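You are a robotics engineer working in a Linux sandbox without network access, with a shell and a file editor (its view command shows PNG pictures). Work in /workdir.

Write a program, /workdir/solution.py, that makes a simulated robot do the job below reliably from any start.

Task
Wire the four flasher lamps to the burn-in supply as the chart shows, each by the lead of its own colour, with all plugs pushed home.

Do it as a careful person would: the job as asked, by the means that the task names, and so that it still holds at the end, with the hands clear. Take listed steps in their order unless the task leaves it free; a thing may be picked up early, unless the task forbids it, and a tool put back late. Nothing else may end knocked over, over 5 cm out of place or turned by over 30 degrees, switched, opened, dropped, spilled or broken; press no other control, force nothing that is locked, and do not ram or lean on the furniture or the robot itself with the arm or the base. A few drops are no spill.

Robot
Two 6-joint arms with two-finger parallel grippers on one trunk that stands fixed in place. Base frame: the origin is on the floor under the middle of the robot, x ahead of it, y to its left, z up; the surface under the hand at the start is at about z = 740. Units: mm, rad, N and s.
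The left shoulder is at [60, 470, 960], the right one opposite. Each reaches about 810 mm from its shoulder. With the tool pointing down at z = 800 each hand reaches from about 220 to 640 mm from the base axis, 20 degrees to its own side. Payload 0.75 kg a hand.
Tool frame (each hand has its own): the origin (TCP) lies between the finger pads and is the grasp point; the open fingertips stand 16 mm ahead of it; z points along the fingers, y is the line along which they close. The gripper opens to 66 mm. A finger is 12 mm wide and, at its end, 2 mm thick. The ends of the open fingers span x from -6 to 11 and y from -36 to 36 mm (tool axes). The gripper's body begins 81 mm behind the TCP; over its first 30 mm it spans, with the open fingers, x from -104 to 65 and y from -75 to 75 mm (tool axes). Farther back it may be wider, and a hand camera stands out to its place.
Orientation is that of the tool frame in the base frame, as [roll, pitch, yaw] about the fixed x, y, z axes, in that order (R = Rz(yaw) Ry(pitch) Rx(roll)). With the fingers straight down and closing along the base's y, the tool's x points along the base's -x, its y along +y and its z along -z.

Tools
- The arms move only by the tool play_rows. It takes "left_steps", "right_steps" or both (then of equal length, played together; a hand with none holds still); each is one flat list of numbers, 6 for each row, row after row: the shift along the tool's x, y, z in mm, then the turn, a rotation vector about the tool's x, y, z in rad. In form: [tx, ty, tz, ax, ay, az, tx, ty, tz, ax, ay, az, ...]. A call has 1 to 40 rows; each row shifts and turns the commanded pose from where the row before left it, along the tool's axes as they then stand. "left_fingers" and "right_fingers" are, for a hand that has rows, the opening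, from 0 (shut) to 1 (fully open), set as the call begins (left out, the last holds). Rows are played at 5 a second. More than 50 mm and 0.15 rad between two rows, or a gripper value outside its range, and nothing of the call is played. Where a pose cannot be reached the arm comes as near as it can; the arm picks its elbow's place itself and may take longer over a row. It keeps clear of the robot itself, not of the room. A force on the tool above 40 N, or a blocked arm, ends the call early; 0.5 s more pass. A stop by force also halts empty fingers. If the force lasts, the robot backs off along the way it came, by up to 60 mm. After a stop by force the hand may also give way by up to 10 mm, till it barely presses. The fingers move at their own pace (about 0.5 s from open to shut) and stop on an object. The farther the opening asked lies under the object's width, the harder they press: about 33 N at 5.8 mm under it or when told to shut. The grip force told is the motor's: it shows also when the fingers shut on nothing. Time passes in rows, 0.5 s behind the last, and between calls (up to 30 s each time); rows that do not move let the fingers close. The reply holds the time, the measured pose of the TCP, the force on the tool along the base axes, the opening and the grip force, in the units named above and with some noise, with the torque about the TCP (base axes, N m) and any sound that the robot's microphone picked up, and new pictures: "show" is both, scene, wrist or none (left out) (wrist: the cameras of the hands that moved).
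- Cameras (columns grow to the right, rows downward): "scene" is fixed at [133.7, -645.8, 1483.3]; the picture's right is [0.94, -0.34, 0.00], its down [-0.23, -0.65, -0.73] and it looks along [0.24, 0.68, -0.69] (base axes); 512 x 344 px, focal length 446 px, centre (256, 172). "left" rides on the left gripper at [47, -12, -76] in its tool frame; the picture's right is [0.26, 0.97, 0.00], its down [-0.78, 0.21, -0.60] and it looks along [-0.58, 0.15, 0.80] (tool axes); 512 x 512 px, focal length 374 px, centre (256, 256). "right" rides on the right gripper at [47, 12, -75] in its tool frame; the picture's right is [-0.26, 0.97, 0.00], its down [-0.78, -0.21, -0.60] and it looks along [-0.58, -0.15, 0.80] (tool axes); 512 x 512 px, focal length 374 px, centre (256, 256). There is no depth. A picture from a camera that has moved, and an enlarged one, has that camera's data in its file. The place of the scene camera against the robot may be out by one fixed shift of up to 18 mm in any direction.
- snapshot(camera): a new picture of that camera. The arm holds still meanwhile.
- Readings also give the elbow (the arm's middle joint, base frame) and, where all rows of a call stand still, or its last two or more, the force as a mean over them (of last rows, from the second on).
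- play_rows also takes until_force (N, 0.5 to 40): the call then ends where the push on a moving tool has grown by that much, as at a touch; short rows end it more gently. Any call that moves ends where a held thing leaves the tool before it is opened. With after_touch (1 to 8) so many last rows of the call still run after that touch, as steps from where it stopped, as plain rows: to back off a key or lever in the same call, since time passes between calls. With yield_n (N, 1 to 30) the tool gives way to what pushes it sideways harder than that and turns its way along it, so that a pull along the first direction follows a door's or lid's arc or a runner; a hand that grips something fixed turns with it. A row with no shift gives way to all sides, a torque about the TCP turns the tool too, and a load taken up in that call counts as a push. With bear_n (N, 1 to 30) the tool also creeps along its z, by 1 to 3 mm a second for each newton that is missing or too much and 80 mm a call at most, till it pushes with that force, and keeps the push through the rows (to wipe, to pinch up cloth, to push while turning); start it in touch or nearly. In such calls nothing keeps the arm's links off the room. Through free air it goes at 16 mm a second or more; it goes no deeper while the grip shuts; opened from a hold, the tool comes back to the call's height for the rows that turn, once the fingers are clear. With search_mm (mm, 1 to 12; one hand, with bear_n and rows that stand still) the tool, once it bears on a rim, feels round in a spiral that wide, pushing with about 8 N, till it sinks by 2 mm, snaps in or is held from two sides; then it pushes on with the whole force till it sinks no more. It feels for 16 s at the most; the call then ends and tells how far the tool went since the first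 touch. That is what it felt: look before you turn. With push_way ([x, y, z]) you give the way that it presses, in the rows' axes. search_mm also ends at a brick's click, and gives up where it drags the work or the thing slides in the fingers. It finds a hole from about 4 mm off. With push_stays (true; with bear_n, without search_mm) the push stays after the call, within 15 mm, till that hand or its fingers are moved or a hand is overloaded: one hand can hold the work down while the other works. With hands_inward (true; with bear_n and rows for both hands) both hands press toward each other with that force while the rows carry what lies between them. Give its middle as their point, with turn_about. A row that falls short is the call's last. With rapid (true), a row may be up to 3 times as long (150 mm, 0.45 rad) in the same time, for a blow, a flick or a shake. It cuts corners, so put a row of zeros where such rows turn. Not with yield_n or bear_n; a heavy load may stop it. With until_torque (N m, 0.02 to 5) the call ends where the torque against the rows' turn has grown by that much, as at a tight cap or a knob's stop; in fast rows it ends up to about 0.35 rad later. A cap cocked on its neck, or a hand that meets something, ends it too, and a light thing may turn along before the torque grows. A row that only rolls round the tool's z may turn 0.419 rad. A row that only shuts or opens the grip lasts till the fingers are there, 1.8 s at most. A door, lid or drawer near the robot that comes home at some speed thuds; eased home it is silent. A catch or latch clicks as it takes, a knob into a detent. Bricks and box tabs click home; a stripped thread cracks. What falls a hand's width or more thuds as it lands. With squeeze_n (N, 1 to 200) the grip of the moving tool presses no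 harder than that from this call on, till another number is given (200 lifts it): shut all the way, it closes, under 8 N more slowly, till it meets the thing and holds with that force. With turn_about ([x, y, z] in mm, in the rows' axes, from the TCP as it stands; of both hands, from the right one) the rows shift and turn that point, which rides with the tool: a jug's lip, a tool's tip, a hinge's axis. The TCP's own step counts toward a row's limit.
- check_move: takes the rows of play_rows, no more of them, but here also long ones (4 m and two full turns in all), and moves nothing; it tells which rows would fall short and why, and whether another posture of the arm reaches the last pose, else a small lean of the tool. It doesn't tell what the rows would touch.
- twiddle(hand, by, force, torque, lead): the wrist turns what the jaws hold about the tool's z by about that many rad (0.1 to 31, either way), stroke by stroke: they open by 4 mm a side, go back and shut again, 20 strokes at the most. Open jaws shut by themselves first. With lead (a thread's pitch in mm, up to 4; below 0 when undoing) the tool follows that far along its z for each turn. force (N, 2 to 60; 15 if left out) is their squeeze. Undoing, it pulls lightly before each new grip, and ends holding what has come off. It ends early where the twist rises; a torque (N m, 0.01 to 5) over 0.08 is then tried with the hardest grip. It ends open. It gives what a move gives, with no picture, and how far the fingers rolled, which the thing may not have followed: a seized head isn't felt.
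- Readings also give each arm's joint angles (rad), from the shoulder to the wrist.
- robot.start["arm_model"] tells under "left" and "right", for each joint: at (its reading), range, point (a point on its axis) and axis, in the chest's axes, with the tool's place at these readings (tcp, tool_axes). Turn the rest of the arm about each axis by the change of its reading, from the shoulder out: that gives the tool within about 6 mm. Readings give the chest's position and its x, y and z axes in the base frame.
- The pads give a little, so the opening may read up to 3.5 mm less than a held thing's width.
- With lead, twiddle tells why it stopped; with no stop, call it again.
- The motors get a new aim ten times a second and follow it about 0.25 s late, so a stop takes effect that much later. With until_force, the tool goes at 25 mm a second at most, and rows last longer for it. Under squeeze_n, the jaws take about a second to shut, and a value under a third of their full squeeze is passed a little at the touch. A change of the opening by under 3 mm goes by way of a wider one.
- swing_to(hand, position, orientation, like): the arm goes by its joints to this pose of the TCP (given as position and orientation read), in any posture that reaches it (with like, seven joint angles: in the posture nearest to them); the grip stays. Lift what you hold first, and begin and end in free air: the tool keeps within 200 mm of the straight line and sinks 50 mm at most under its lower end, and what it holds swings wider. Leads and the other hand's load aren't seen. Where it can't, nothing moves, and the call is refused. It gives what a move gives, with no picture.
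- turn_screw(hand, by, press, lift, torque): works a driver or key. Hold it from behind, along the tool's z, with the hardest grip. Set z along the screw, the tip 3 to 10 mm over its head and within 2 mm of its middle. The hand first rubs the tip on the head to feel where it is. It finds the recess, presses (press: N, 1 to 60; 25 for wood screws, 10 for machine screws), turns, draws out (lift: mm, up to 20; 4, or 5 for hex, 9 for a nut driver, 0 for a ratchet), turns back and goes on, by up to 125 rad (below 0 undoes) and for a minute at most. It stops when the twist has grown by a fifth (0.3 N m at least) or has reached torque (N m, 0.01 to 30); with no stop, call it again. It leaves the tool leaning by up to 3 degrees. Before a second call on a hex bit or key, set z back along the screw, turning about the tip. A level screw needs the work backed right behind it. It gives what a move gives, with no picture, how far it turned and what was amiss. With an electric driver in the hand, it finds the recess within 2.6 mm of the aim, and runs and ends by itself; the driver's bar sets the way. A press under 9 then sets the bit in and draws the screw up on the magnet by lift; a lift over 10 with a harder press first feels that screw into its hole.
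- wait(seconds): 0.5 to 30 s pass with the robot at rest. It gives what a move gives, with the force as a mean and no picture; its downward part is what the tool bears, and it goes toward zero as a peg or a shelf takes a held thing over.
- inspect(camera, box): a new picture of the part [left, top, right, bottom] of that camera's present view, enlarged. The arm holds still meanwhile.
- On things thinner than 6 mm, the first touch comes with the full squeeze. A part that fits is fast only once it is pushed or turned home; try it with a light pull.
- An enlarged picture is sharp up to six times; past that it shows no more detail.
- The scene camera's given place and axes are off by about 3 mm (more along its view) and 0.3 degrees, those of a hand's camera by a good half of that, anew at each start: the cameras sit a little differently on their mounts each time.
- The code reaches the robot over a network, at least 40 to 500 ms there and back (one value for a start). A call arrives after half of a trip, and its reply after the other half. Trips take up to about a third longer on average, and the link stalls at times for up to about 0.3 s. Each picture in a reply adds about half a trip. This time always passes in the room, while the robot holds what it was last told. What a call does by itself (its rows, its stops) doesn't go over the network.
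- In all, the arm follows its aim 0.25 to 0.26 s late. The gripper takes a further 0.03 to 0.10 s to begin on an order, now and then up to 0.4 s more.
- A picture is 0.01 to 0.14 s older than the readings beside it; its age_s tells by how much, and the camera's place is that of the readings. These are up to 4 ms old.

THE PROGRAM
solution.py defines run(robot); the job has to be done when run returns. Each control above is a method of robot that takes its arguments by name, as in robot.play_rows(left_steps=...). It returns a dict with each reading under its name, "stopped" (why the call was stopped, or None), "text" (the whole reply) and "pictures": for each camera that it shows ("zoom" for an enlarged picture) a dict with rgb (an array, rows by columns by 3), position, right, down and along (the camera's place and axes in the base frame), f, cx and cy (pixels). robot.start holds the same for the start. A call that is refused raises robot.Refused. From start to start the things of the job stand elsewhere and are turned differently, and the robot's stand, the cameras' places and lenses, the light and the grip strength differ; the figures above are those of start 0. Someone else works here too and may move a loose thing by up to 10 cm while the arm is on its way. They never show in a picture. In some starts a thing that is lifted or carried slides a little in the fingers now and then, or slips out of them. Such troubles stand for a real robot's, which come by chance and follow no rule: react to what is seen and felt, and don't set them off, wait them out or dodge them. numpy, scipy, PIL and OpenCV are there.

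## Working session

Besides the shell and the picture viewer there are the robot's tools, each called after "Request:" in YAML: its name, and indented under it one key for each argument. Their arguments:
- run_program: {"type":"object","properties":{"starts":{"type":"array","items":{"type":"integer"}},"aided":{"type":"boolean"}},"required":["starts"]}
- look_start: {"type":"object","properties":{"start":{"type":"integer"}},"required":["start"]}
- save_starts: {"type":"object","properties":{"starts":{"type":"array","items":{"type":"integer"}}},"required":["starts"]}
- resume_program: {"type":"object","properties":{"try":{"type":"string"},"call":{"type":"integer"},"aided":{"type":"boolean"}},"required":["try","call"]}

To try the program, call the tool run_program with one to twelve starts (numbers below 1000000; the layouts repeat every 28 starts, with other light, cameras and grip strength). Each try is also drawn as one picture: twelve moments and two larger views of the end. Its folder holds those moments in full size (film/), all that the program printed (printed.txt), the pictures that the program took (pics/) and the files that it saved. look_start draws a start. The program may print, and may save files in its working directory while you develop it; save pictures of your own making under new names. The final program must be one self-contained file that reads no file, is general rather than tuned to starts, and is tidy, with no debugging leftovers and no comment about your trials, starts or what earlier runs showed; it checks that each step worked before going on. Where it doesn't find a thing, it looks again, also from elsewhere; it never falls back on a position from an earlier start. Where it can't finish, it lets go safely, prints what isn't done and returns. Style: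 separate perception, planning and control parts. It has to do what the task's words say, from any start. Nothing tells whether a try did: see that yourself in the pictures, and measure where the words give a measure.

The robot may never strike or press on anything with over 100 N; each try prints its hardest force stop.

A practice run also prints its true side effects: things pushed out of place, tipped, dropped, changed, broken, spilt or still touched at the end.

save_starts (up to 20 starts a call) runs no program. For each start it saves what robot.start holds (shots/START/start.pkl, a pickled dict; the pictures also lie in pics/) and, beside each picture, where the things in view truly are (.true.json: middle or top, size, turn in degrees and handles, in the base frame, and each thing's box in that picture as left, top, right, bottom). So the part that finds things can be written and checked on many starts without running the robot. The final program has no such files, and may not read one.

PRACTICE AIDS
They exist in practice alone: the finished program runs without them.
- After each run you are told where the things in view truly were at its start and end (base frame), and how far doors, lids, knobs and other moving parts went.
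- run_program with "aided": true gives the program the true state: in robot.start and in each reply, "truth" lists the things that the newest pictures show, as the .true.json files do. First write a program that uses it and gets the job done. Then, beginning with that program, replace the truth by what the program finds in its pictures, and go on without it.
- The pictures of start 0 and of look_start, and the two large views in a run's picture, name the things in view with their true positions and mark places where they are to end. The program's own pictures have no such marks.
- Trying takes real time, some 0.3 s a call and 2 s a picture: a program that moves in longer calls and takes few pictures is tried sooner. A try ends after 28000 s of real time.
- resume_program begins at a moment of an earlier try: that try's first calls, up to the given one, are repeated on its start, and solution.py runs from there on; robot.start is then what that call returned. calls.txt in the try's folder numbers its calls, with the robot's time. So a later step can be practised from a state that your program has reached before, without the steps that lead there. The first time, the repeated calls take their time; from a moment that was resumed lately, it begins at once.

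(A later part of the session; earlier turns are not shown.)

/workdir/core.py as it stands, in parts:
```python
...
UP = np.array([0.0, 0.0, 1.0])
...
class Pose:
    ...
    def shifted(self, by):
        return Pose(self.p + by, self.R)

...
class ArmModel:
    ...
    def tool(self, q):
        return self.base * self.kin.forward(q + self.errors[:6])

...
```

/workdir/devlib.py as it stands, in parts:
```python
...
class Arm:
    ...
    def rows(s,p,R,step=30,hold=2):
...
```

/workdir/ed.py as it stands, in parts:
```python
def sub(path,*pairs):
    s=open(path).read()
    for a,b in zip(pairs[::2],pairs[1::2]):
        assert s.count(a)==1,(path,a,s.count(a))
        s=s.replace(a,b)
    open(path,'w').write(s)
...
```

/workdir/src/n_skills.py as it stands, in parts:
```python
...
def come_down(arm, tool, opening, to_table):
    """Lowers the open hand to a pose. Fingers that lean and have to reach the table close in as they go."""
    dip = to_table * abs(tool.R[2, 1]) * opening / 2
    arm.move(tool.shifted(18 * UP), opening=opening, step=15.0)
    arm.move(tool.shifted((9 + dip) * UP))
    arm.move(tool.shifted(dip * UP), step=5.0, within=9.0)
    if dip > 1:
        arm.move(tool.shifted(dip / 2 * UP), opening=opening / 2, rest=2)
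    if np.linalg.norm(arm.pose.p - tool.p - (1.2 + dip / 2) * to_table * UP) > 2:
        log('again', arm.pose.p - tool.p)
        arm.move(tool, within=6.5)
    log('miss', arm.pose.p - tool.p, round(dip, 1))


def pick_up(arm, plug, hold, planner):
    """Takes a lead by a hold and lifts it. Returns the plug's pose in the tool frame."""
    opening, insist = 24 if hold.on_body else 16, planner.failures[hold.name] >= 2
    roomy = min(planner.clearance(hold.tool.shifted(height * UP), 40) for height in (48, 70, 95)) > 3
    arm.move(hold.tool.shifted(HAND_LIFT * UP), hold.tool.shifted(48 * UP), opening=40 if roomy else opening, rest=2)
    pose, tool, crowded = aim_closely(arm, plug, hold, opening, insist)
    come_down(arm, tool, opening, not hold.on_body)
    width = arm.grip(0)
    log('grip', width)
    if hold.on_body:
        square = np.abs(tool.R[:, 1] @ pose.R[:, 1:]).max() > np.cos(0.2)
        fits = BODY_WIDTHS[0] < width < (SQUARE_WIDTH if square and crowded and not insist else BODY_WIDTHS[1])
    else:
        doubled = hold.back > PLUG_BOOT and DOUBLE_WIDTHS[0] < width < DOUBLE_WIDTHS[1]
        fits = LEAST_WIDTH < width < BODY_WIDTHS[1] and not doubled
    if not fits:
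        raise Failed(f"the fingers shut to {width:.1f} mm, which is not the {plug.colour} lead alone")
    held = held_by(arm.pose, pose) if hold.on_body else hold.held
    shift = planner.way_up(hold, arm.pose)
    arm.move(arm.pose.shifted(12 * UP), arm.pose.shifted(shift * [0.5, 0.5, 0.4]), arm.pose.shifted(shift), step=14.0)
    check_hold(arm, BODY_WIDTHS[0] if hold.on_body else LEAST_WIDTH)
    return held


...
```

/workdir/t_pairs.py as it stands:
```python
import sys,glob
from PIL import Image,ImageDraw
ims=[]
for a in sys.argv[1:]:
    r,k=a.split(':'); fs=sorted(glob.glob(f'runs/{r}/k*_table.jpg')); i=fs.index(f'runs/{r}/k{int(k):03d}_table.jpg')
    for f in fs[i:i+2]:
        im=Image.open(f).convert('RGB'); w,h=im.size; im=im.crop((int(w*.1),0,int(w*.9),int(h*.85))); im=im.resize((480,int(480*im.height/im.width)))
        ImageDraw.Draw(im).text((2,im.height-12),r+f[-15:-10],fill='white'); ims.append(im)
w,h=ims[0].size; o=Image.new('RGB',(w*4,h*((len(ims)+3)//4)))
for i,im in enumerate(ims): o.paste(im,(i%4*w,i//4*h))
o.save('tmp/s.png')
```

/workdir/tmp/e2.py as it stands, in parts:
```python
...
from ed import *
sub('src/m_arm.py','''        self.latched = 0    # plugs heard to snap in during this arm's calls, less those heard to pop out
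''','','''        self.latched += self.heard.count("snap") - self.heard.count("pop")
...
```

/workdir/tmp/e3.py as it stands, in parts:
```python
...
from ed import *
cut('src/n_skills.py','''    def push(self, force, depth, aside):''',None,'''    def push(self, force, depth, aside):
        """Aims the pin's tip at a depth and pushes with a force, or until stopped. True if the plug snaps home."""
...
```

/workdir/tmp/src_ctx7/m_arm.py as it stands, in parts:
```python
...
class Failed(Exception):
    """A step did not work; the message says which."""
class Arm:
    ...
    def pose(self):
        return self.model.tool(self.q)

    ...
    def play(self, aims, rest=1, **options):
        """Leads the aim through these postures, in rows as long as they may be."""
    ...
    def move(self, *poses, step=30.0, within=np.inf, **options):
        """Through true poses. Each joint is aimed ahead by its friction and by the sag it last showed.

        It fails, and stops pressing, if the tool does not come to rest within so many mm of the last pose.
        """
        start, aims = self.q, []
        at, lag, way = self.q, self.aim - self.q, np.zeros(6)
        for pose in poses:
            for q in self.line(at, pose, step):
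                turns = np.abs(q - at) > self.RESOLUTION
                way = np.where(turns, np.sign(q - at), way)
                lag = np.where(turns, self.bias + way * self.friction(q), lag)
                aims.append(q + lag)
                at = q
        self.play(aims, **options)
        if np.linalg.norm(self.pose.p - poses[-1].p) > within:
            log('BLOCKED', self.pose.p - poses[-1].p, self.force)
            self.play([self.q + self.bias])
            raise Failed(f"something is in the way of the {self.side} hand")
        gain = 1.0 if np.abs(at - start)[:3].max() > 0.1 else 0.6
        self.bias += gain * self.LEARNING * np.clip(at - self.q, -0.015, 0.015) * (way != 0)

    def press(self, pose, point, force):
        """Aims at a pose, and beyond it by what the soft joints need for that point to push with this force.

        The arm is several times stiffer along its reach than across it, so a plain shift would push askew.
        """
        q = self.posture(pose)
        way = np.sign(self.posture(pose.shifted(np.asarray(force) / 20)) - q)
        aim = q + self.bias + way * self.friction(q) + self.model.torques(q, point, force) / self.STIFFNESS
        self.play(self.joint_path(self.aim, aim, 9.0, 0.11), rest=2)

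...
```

```bash
cd /workdir && cat runs/031*/log.txt runs/029*/log.txt runs/028_start[3678][04578]/log.txt runs/027*/log.txt | python -c "
import sys,re,numpy as np
def v(l): return [float(x) for x in re.search(r'\[(.*?)\]',l).group(1).split()]
ag=None;rows=[];allm=[]
for l in sys.stdin:
    if l.startswith('MOVE'): body='body' in l; side='right' if 'right' in l else 'left'; ag=None; mv=l
    if l.startswith('again'): ag=v(l)
    if l.startswith('miss'): m=v(l); dip=float(l.split()[-1])
    if l.startswith('grip') or l.startswith('STOP'):
        if mv:
            allm.append((body,m[2]))
            if ag: rows.append((body,side,ag,m,dip,l.strip()[:12]))
        mv=None
for b in (1,0):
    z=np.array([x[1] for x in allm if x[0]==b]); print('body' if b else 'cable',len(z),np.percentile(z,[2,10,50,90,98]))
print(len(rows))
for r in sorted(rows,key=lambda r:(r[0],r[2][2])): print(int(r[0]),r[1][0],r[2],r[3],r[4],r[5],sep=' ',end=' || ')
"
```

```text
body 406 [-1.1  -0.5   0.6   2.65  3.7 ]
cable 47 [-0.172  0.26   1.4    3.14   3.332]
143
0 r [0.4, -0.3, -1.2] [0.1, 0.9, -0.1] 0.0 grip 1.9 || 0 r [-0.6, -1.2, -0.7] [-0.9, -0.6, -1.0] 0.0 grip 2.0 || 0 l [1.4, 1.5, 1.2] [1.4, 1.5, 1.2] 0.0 grip 2.2 || 0 r [2.3, -0.7, 1.8] [2.2, -0.6, 1.8] 0.0 grip 1.5 || 0 r [0.7, 2.1, 2.3] [0.5, 1.8, 1.2] 0.0 grip 1.6 || 0 l [-1.1, 1.7, 2.6] [-0.7, 1.5, 2.5] 0.0 grip 2.0 || 0 r [-1.7, -1.6, 3.2] [-1.6, -1.6, 3.1] 0.0 STOP [-174.2 || 0 r [1.4, -0.8, 3.3] [1.5, -0.4, 3.3] 0.0 grip 1.0 || 0 r [-0.2, -0.1, 3.5] [0.1, -0.1, 3.3] 0.0 grip 1.5 || 1 r [-1.8, -0.9, -1.8] [-1.7, -0.8, -1.5] 0.0 grip 11.1 || 1 r [-0.4, -1.6, -1.6] [-0.5, 1.0, 0.1] 0.0 grip 11.0 || 1 r [-1.4, -0.5, -1.5] [-0.9, -0.4, -1.1] 0.0 grip 10.8 || 1 l [-1.6, 1.3, -1.4] [-0.1, -1.2, 0.2] 0.0 grip 11.0 || 1 l [-0.7, 1.6, -1.3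] [-0.4, 0.1, -0.9] 0.0 grip 11.0 || 1 r [-1.4, -1.6, -1.3] [-1.2, -0.7, -0.6] 0.0 grip 10.7 || 1 r [-0.2, -1.7, -1.2] [0.9, -1.2, -0.9] 0.0 grip 10.8 || 1 l [-0.9, 2.2, -1.2] [0.1, 0.7, -0.7] 0.0 grip 10.7 || 1 l [-2.3, 1.9, -0.6] [0.1, 1.0, -0.7] 0.0 grip 10.8 || 1 r [-2.4, 0.1, -0.5] [-1.7, -0.3, -1.3] 0.0 grip 10.9 || 1 l [-0.8, 2.1, -0.4] [1.9, -0.8, 0.5] 0.0 grip 11.1 || 1 l [-0.5, 1.9, -0.3] [0.4, 0.3, -0.4] 0.0 grip 10.9 || 1 r [-2.1, 0.9, -0.0] [-1.8, 1.2, -0.0] 0.0 grip 11.1 || 1 r [-1.6, -2.1, -0.0] [0.6, -0.3, 0.0] 0.0 grip 10.9 || 1 r [-0.4, -2.3, -0.0] [0.4, -1.1, 0.1] 0.0 grip 11.1 || 1 r [-1.0, -1.9, 0.1] [0.3, -1.0, 0.3] 0.0 grip 10.7 || 1 r [-2.4, -1.2, 0.1] [-1.8, -1.2, 0.2] 0.0 grip 10.7 || 1 r [-2.3, 0.4, 0.3] [-1.9, -0.0, 0.3] 0.0 grip 10.7 || 1 r [-2.7, 0.3, 0.4] [-1.3, 0.9, 0.0] 0.0 grip 10.5 || 1 l [-2.0, 0.9, 0.4] [-1.5, 0.7, 0.5] 0.0 grip 10.8 || 1 l [-1.4, 1.8, 0.5] [0.7, -0.3, 0.2] 0.0 grip 10.7 || 1 r [-1.2, -1.8, 0.6] [-1.1, -1.7, 0.6] 0.0 grip 10.9 || 1 l [2.0, -0.5, 0.7] [0.5, 0.7, 0.2] 0.0 grip 10.6 || 1 l [2.0, -0.7, 0.7] [1.9, -0.4, 0.7] 0.0 grip 10.9 || 1 l [-2.0, 0.7, 0.7] [-1.6, 0.4, 0.6] 0.0 grip 10.7 || 1 l [-1.9, 1.3, 0.7] [1.1, -0.5, 0.9] 0.0 grip 11.0 || 1 r [0.1, 2.5, 0.8] [-0.3, 1.9, 0.6] 0.0 grip 11.0 || 1 r [1.2, 2.1, 0.8] [0.4, 0.9, 0.7] 0.0 grip 10.9 || 1 r [-1.4, -2.3, 0.8] [-0.6, -1.7, 0.6] 0.0 grip 11.1 || 1 l [-2.4, -0.7, 0.9] [-2.3, -0.7, 0.9] 0.0 grip 11.0 || 1 l [-0.4, 1.6, 1.1] [-0.4, 1.5, 1.0] 0.0 grip 10.7 || 1 l [-1.1, 1.5, 1.1] [-0.6, 0.9, 0.9] 0.0 grip 10.7 || 1 l [1.6, -0.9, 1.1] [0.5, -0.8, 0.6] 0.0 grip 10.6 || 1 r [1.2, -2.0, 1.1] [1.5, -1.5, 1.1] 0.0 grip 11.2 || 1 r [-0.3, -1.7, 1.2] [0.2, -0.7, 1.2] 0.0 grip 11.1 || 1 l [1.3, 2.1, 1.2] [1.4, 2.0, 1.2] 0.0 grip 10.8 || 1 l [2.3, 0.1, 1.3] [2.1, -0.3, 0.6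] 0.0 grip 10.8 || 1 r [0.4, 1.6, 1.3] [0.8, 0.8, 0.6] 0.0 grip 10.7 || 1 r [1.3, 1.0, 1.3] [0.6, -0.7, 1.0] 0.0 grip 10.8 || 1 l [0.5, 1.5, 1.3] [1.1, 0.6, 1.0] 0.0 grip 11.1 || 1 r [0.8, -1.8, 1.4] [0.8, -0.3, 1.2] 0.0 grip 10.8 || 1 r [1.2, 1.2, 1.4] [-0.9, -0.7, -0.3] 0.0 grip 10.9 || 1 l [1.6, 0.1, 1.5] [0.3, 0.5, 0.8] 0.0 grip 10.6 || 1 r [-1.2, -1.4, 1.5] [-1.1, -1.3, 1.5] 0.0 grip 10.9 || 1 l [-1.0, 1.0, 1.6] [-0.8, 1.1, 1.5] 0.0 grip 11.0 || 1 r [-1.4, -0.1, 1.6] [-1.4, -0.1, 1.6] 0.0 grip 10.8 || 1 r [-1.2, 0.1, 1.6] [-0.9, 0.1, 1.6] 0.0 grip 11.0 || 1 r [-0.9, 1.7, 1.7] [-0.3, 1.7, 1.5] 0.0 grip 10.8 || 1 l [0.1, 2.0, 1.7] [0.2, 2.0, 1.7] 0.0 grip 11.1 || 1 r [-1.7, 0.3, 1.7] [-1.4, 0.4, 1.6] 0.0 grip 10.9 || 1 r [1.9, 1.3, 1.8] [-0.1, -1.2, -0.4] 0.0 grip 10.7 || 1 r [0.8, 0.6, 1.8] [0.9, 0.5, 0.6] 0.0 grip 11.1 || 1 l [0.5, -1.2, 1.8] [0.4, -0.7, 0.3] 0.0 grip 11.0 || 1 l [0.4, -1.1, 1.8] [0.3, -0.8, 1.5] 0.0 grip 11.0 || 1 l [-0.9, 1.0, 1.8] [-0.2, 0.6, 1.9] 0.0 grip 11.0 || 1 l [0.1, 1.3, 1.9] [0.2, 1.1, 1.9] 0.0 grip 10.8 || 1 l [-1.3, 0.8, 1.9] [-0.2, 0.4, 2.0] 0.0 grip 10.7 || 1 l [0.7, 0.6, 1.9] [1.3, -1.2, 2.2] 0.0 grip 11.1 || 1 l [-0.8, -0.1, 1.9] [-0.7, -0.1, 1.9] 0.0 grip 10.8 || 1 l [-0.1, 0.5, 2.0] [0.0, 0.4, 2.0] 0.0 grip 10.9 || 1 l [-0.5, 0.4, 2.0] [-0.2, 0.3, 2.0] 0.0 grip 10.7 || 1 l [-1.3, 1.0, 2.0] [-0.9, 0.9, 1.9] 0.0 grip 10.7 || 1 r [0.9, 1.7, 2.0] [1.2, 2.7, 3.3] 0.0 grip 10.9 || 1 l [0.9, -2.3, 2.0] [0.3, -1.5, 0.1] 0.0 grip 13.3 || 1 r [-0.9, -0.0, 2.1] [-0.8, 0.1, 2.1] 0.0 grip 10.8 || 1 r [-0.8, -0.4, 2.1] [0.1, 0.1, 1.9] 0.0 grip 11.0 || 1 r [-0.7, -0.6, 2.1] [-0.6, 0.4, 1.2] 0.0 grip 11.3 || 1 l [0.3, -0.4, 2.1] [0.6, -0.9, 1.2] 0.0 grip 10.6 || 1 l [2.3, -1.5, 2.1] [2.5, -1.6, 0.9] 0.0 grip 11.0 || 1 l [1.0, -1.0, 2.1] [0.3, 1.0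, -0.2] 0.0 grip 12.6 || 1 l [0.4, 1.4, 2.1] [1.3, 0.1, 2.2] 0.0 grip 10.8 || 1 r [-0.0, -0.0, 2.1] [0.1, -0.2, 1.7] 0.0 grip 10.9 || 1 r [-1.5, -0.0, 2.2] [-1.2, -0.0, 2.2] 0.0 grip 10.9 || 1 l [0.8, 0.0, 2.2] [-0.2, -1.4, -0.3] 0.0 grip 10.8 || 1 r [-0.6, 0.2, 2.2] [-0.5, 0.2, 2.2] 0.0 grip 10.8 || 1 r [-0.4, -1.4, 2.3] [0.3, -1.2, 2.3] 0.0 STOP [-163.7 || 1 l [-0.3, 0.5, 2.3] [0.0, -0.2, 2.1] 0.0 grip 10.8 || 1 r [-0.6, 0.8, 2.3] [-0.5, 0.8, 2.4] 0.0 grip 10.8 || 1 r [-1.1, -0.2, 2.3] [-0.8, 0.0, 2.3] 0.0 grip 11.1 || 1 r [1.4, 0.8, 2.3] [2.4, 1.8, 2.3] 0.0 grip 10.8 || 1 r [0.8, -0.8, 2.4] [0.9, -0.6, 2.4] 0.0 grip 10.9 || 1 r [1.1, 0.5, 2.4] [0.6, 0.6, 1.3] 0.0 grip 10.9 || 1 l [-0.2, 0.3, 2.4] [0.1, 0.4, 2.4] 0.0 grip 10.6 || 1 l [0.4, -1.3, 2.4] [-0.0, -1.0, 1.5] 0.0 grip 10.6 || 1 l [2.8, -0.9, 2.5] [2.6, -1.5, 2.1] 0.0 grip 11.0 || 1 r [-1.7, 0.3, 2.5] [-1.6, 0.3, 2.5] 0.0 grip 10.7 || 1 r [-1.0, -0.0, 2.6] [-0.8, 1.0, 0.7] 0.0 grip 10.5 || 1 l [-0.1, -0.0, 2.6] [0.0, -0.1, 2.6] 0.0 grip 11.0 || 1 r [-0.4, 0.1, 2.6] [0.5, 0.9, 2.2] 0.0 grip 10.7 || 1 r [0.5, -0.9, 2.6] [0.5, -0.7, 2.6] 0.0 grip 10.6 || 1 l [1.9, -1.5, 2.7] [0.3, -1.2, 1.0] 0.0 grip 10.7 || 1 l [-0.6, -0.2, 2.7] [-0.2, -0.4, 2.7] 0.0 grip 11.1 || 1 l [0.2, -0.1, 2.8] [0.3, -0.1, 2.7] 0.0 grip 11.0 || 1 r [-0.3, 0.4, 2.8] [-0.1, 0.5, 2.8] 0.0 grip 10.7 || 1 r [0.2, 1.1, 2.8] [0.4, 1.4, 2.9] 0.0 grip 11.2 || 1 l [2.9, -0.2, 2.9] [2.8, -0.2, 2.9] 0.0 grip 11.3 || 1 r [-0.3, 0.3, 2.9] [0.0, 0.2, 2.8] 0.0 grip 12.0 || 1 l [-1.6, 1.0, 2.9] [-1.2, 0.7, 2.9] 0.0 grip 11.2 || 1 r [-0.0, -0.1, 2.9] [0.2, -0.1, 2.9] 0.0 grip 10.9 || 1 l [-0.8, 0.5, 3.0] [-0.3, 0.1, 3.0] 0.0 grip 11.0 || 1 r [-0.7, -0.5, 3.0] [-0.4, -0.4, 2.9] 0.0 grip 10.7 || 1 r [0.7, -0.0, 3.0] [0.7, 0.1, 3.0] 0.0 grip 11.0 || 1 r [0.6, -0.6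, 3.0] [0.9, -0.3, 2.9] 0.0 grip 10.8 || 1 l [1.0, 0.4, 3.0] [1.1, 0.1, 3.1] 0.0 grip 10.7 || 1 r [0.3, -0.5, 3.0] [0.3, -0.5, 2.9] 0.0 grip 10.7 || 1 l [-0.7, 0.4, 3.0] [-0.4, -0.1, 2.5] 0.0 grip 11.2 || 1 r [0.4, 1.9, 3.0] [0.9, 1.9, 1.7] 0.0 grip 11.6 || 1 l [1.4, 0.9, 3.0] [1.7, 0.7, 2.7] 0.0 grip 11.0 || 1 l [-0.1, -1.1, 3.0] [0.1, -1.4, 2.9] 0.0 grip 10.9 || 1 l [1.2, 0.7, 3.1] [1.1, 0.7, 3.1] 0.0 grip 11.1 || 1 l [-0.2, 0.7, 3.1] [-0.1, 0.6, 3.0] 0.0 grip 10.8 || 1 r [-0.3, 0.3, 3.2] [-0.2, 0.4, 3.2] 0.0 grip 10.8 || 1 r [-0.5, 1.3, 3.2] [-0.6, 1.4, 3.0] 0.0 grip 10.9 || 1 r [-0.9, -1.5, 3.2] [-0.6, -1.4, 3.2] 0.0 grip 11.9 || 1 r [0.9, 1.1, 3.3] [1.1, 1.6, 2.9] 0.0 grip 13.3 || 1 l [1.7, 0.2, 3.3] [1.9, -0.2, 3.3] 0.0 grip 10.6 || 1 r [0.7, 0.3, 3.4] [0.7, 0.3, 3.4] 0.0 grip 10.9 || 1 l [-0.7, -0.4, 3.4] [-0.2, -0.6, 3.5] 0.0 grip 10.7 || 1 l [1.1, -0.9, 3.5] [1.0, -1.8, 2.5] 0.0 grip 13.3 || 1 r [0.7, 2.3, 3.5] [1.0, 2.8, 2.7] 0.0 grip 11.0 || 1 r [0.2, -0.9, 3.6] [0.5, -0.9, 3.5] 0.0 grip 10.8 || 1 l [-0.3, -0.1, 3.7] [-0.0, -0.3, 3.6] 0.0 grip 10.9 || 1 l [0.5, 0.8, 3.7] [0.7, 0.9, 3.8] 0.0 grip 10.8 || 1 r [1.0, 0.8, 3.7] [1.4, 1.5, 3.7] 0.0 grip 11.0 || 1 r [0.2, -0.0, 3.8] [0.2, -0.0, 3.3] 0.0 grip 11.1 || 1 l [0.7, 0.5, 3.8] [0.8, 0.4, 3.9] 0.0 grip 10.9 || 1 r [0.0, 0.1, 3.8] [0.2, 0.2, 3.7] 0.0 grip 11.0 || 1 r [-0.5, -0.5, 3.9] [-0.2, -0.4, 3.7] 0.0 grip 10.9 || 1 l [-0.1, 0.2, 4.0] [1.1, -0.8, 4.2] 0.0 grip 10.8 || 1 r [0.3, 0.2, 4.1] [0.4, 0.5, 3.7] 0.0 grip 10.9 || 1 l [-2.4, -1.0, 4.1] [-2.2, -1.0, 4.1] 0.0 grip 11.1 || 1 r [-0.7, 0.8, 4.2] [-0.4, 0.9, 4.1] 0.0 grip 10.9 || 1 r [0.4, 0.4, 4.7] [0.7, 0.9, 4.3] 0.0 grip 10.9 || 1 l [1.7, -0.1, 5.1] [2.2, -1.4, 5.2] 0.0 grip 10.5 || 
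```

```bash
cd /workdir && python - <<'EOF'
from ed import *
sub('src/m_arm.py',
'''            self.play([self.q + self.bias])
            raise Failed(''','''            self.ease()
            raise Failed(''',
'''    def press(self, pose, point, force):''','''    def ease(self):
        """Aims at where the hand is, so that it no longer presses on what it touches."""
        self.play([self.q + self.bias])

    def press(self, pose, point, force):''')
sub('src/n_skills.py',
'''    """Lowers the open hand to a pose. Fingers that lean and have to reach the table close in as they go."""
''','''    """Lowers the open hand to a pose, or till it meets the table. Fingers that lean close in as they go down to it."""
''',
'''    arm.move(tool.shifted(dip * UP), step=5.0, within=9.0)
''','''    bias_in_air = arm.bias.copy()
    arm.move(tool.shifted(dip * UP), step=5.0, within=9.0)
''',
'''    if np.linalg.norm(arm.pose.p - tool.p - (1.2 + dip / 2) * to_table * UP) > 2:
        log('again', arm.pose.p - tool.p)
        arm.move(tool, within=6.5)
    log('miss', arm.pose.p - tool.p, round(dip, 1))
''','''    if np.linalg.norm(arm.pose.p - tool.p - (1.2 + dip / 2) * to_table * UP) > 2:
        log('again', arm.pose.p - tool.p, arm.force)
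        arm.move(tool, within=6.5)
    log('miss', arm.pose.p - tool.p, round(dip, 1), arm.force)
    if arm.pose.p[2] > tool.p[2] + 2 + dip / 2:
        arm.bias = bias_in_air
        arm.ease()
        log('eased', arm.pose.p - tool.p, arm.force)
''',
'''    log('grip', width)
''','''    log('grip', width, arm.force, arm.pose.p - tool.p)
''')
EOF
./build.sh && python make_solution.py; awk '/== k3[0-9]/,0' runs/031_start112/log.txt | grep "^==\|^MOVE\|PRINT" | cut -c1-150 | head -24; python t_pairs.py 031_start112:$(awk '/^== /{k=$2} /heard/{print substr(k,2)}' runs/031_start112/log.txt | head -1)
```

```text
2060 lines; longest 120
unused: []
== k30 call 357 t 787 y(-208,-28,-103|0.94) y(-166,-43,-73|0.89) g(-201,-153,142|0.76)
MOVE green [-201.2 -153.2    5.8] ('green', 'body', 'right') 0.0 -> (array([-170.,  135.,    6.]), 60) cost 2.3
== k32 call 379 t 821 y(-208,-28,-103|0.87) y(-166,-43,-73|0.82) g(-171,132,63|0.94)
MOVE green [-170.7  132.2    5.8] ('green', 'body', 'left') 0.0 -> lamp cost 0.2
== k35 call 412 t 875 y(-150,-27,-74|0.76) y(-167,-7,-85|0.62)
MOVE yellow [-166.6   -6.9    6.9] ('yellow', 'body', 'right') 4.5 -> lamp cost 4.8
== k39 call 448 t 945 y(-134,-14,66|0.72)
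MOVE yellow [-134.5  -13.8    6.2] ('yellow', 'body', 'right') 7.4 -> supply cost 8.2
PRINT Trying again, as something is in the way of the right hand.
PRINT The plug has come out of the blue lead's socket on the lamp.
== k41 call 476 t 1016 y(-147,-49,-96|0.61) b(-10,-175,121|0.57)
MOVE yellow [-146.5  -48.8    8. ] ('yellow', 'body', 'left') 4.6 -> supply cost 5.0
PRINT Trying again, as the plug lies so in the hand that it can't go into the yellow lead's socket on the supply.
== k44 call 505 t 1075 y(-149,-23,112|0.75) b(12,-205,-41|0.55)
MOVE blue [  12.  -205.4    6.5] ('blue', 3.0, 'right') 4.6 -> (array([-105., -210.,    6.]), -40) cost 7.2
== k46 call 526 t 1115 y(-144,-27,110|0.69) b(-45,-115,13|0.75)
MOVE blue [ -44.7 -114.6    4.6] ('blue', 'body', 'right') 0.2 -> lamp cost 0.2
== k49 call 559 t 1161 y(-144,-28,103|0.63)
MOVE yellow [-143.6  -28.2    6.7] ('yellow', 'body', 'right') 8.0 -> supply cost 8.8
== k52 call 593 t 1219 
PRINT All four lamps are wired, and all eight plugs are home.
```

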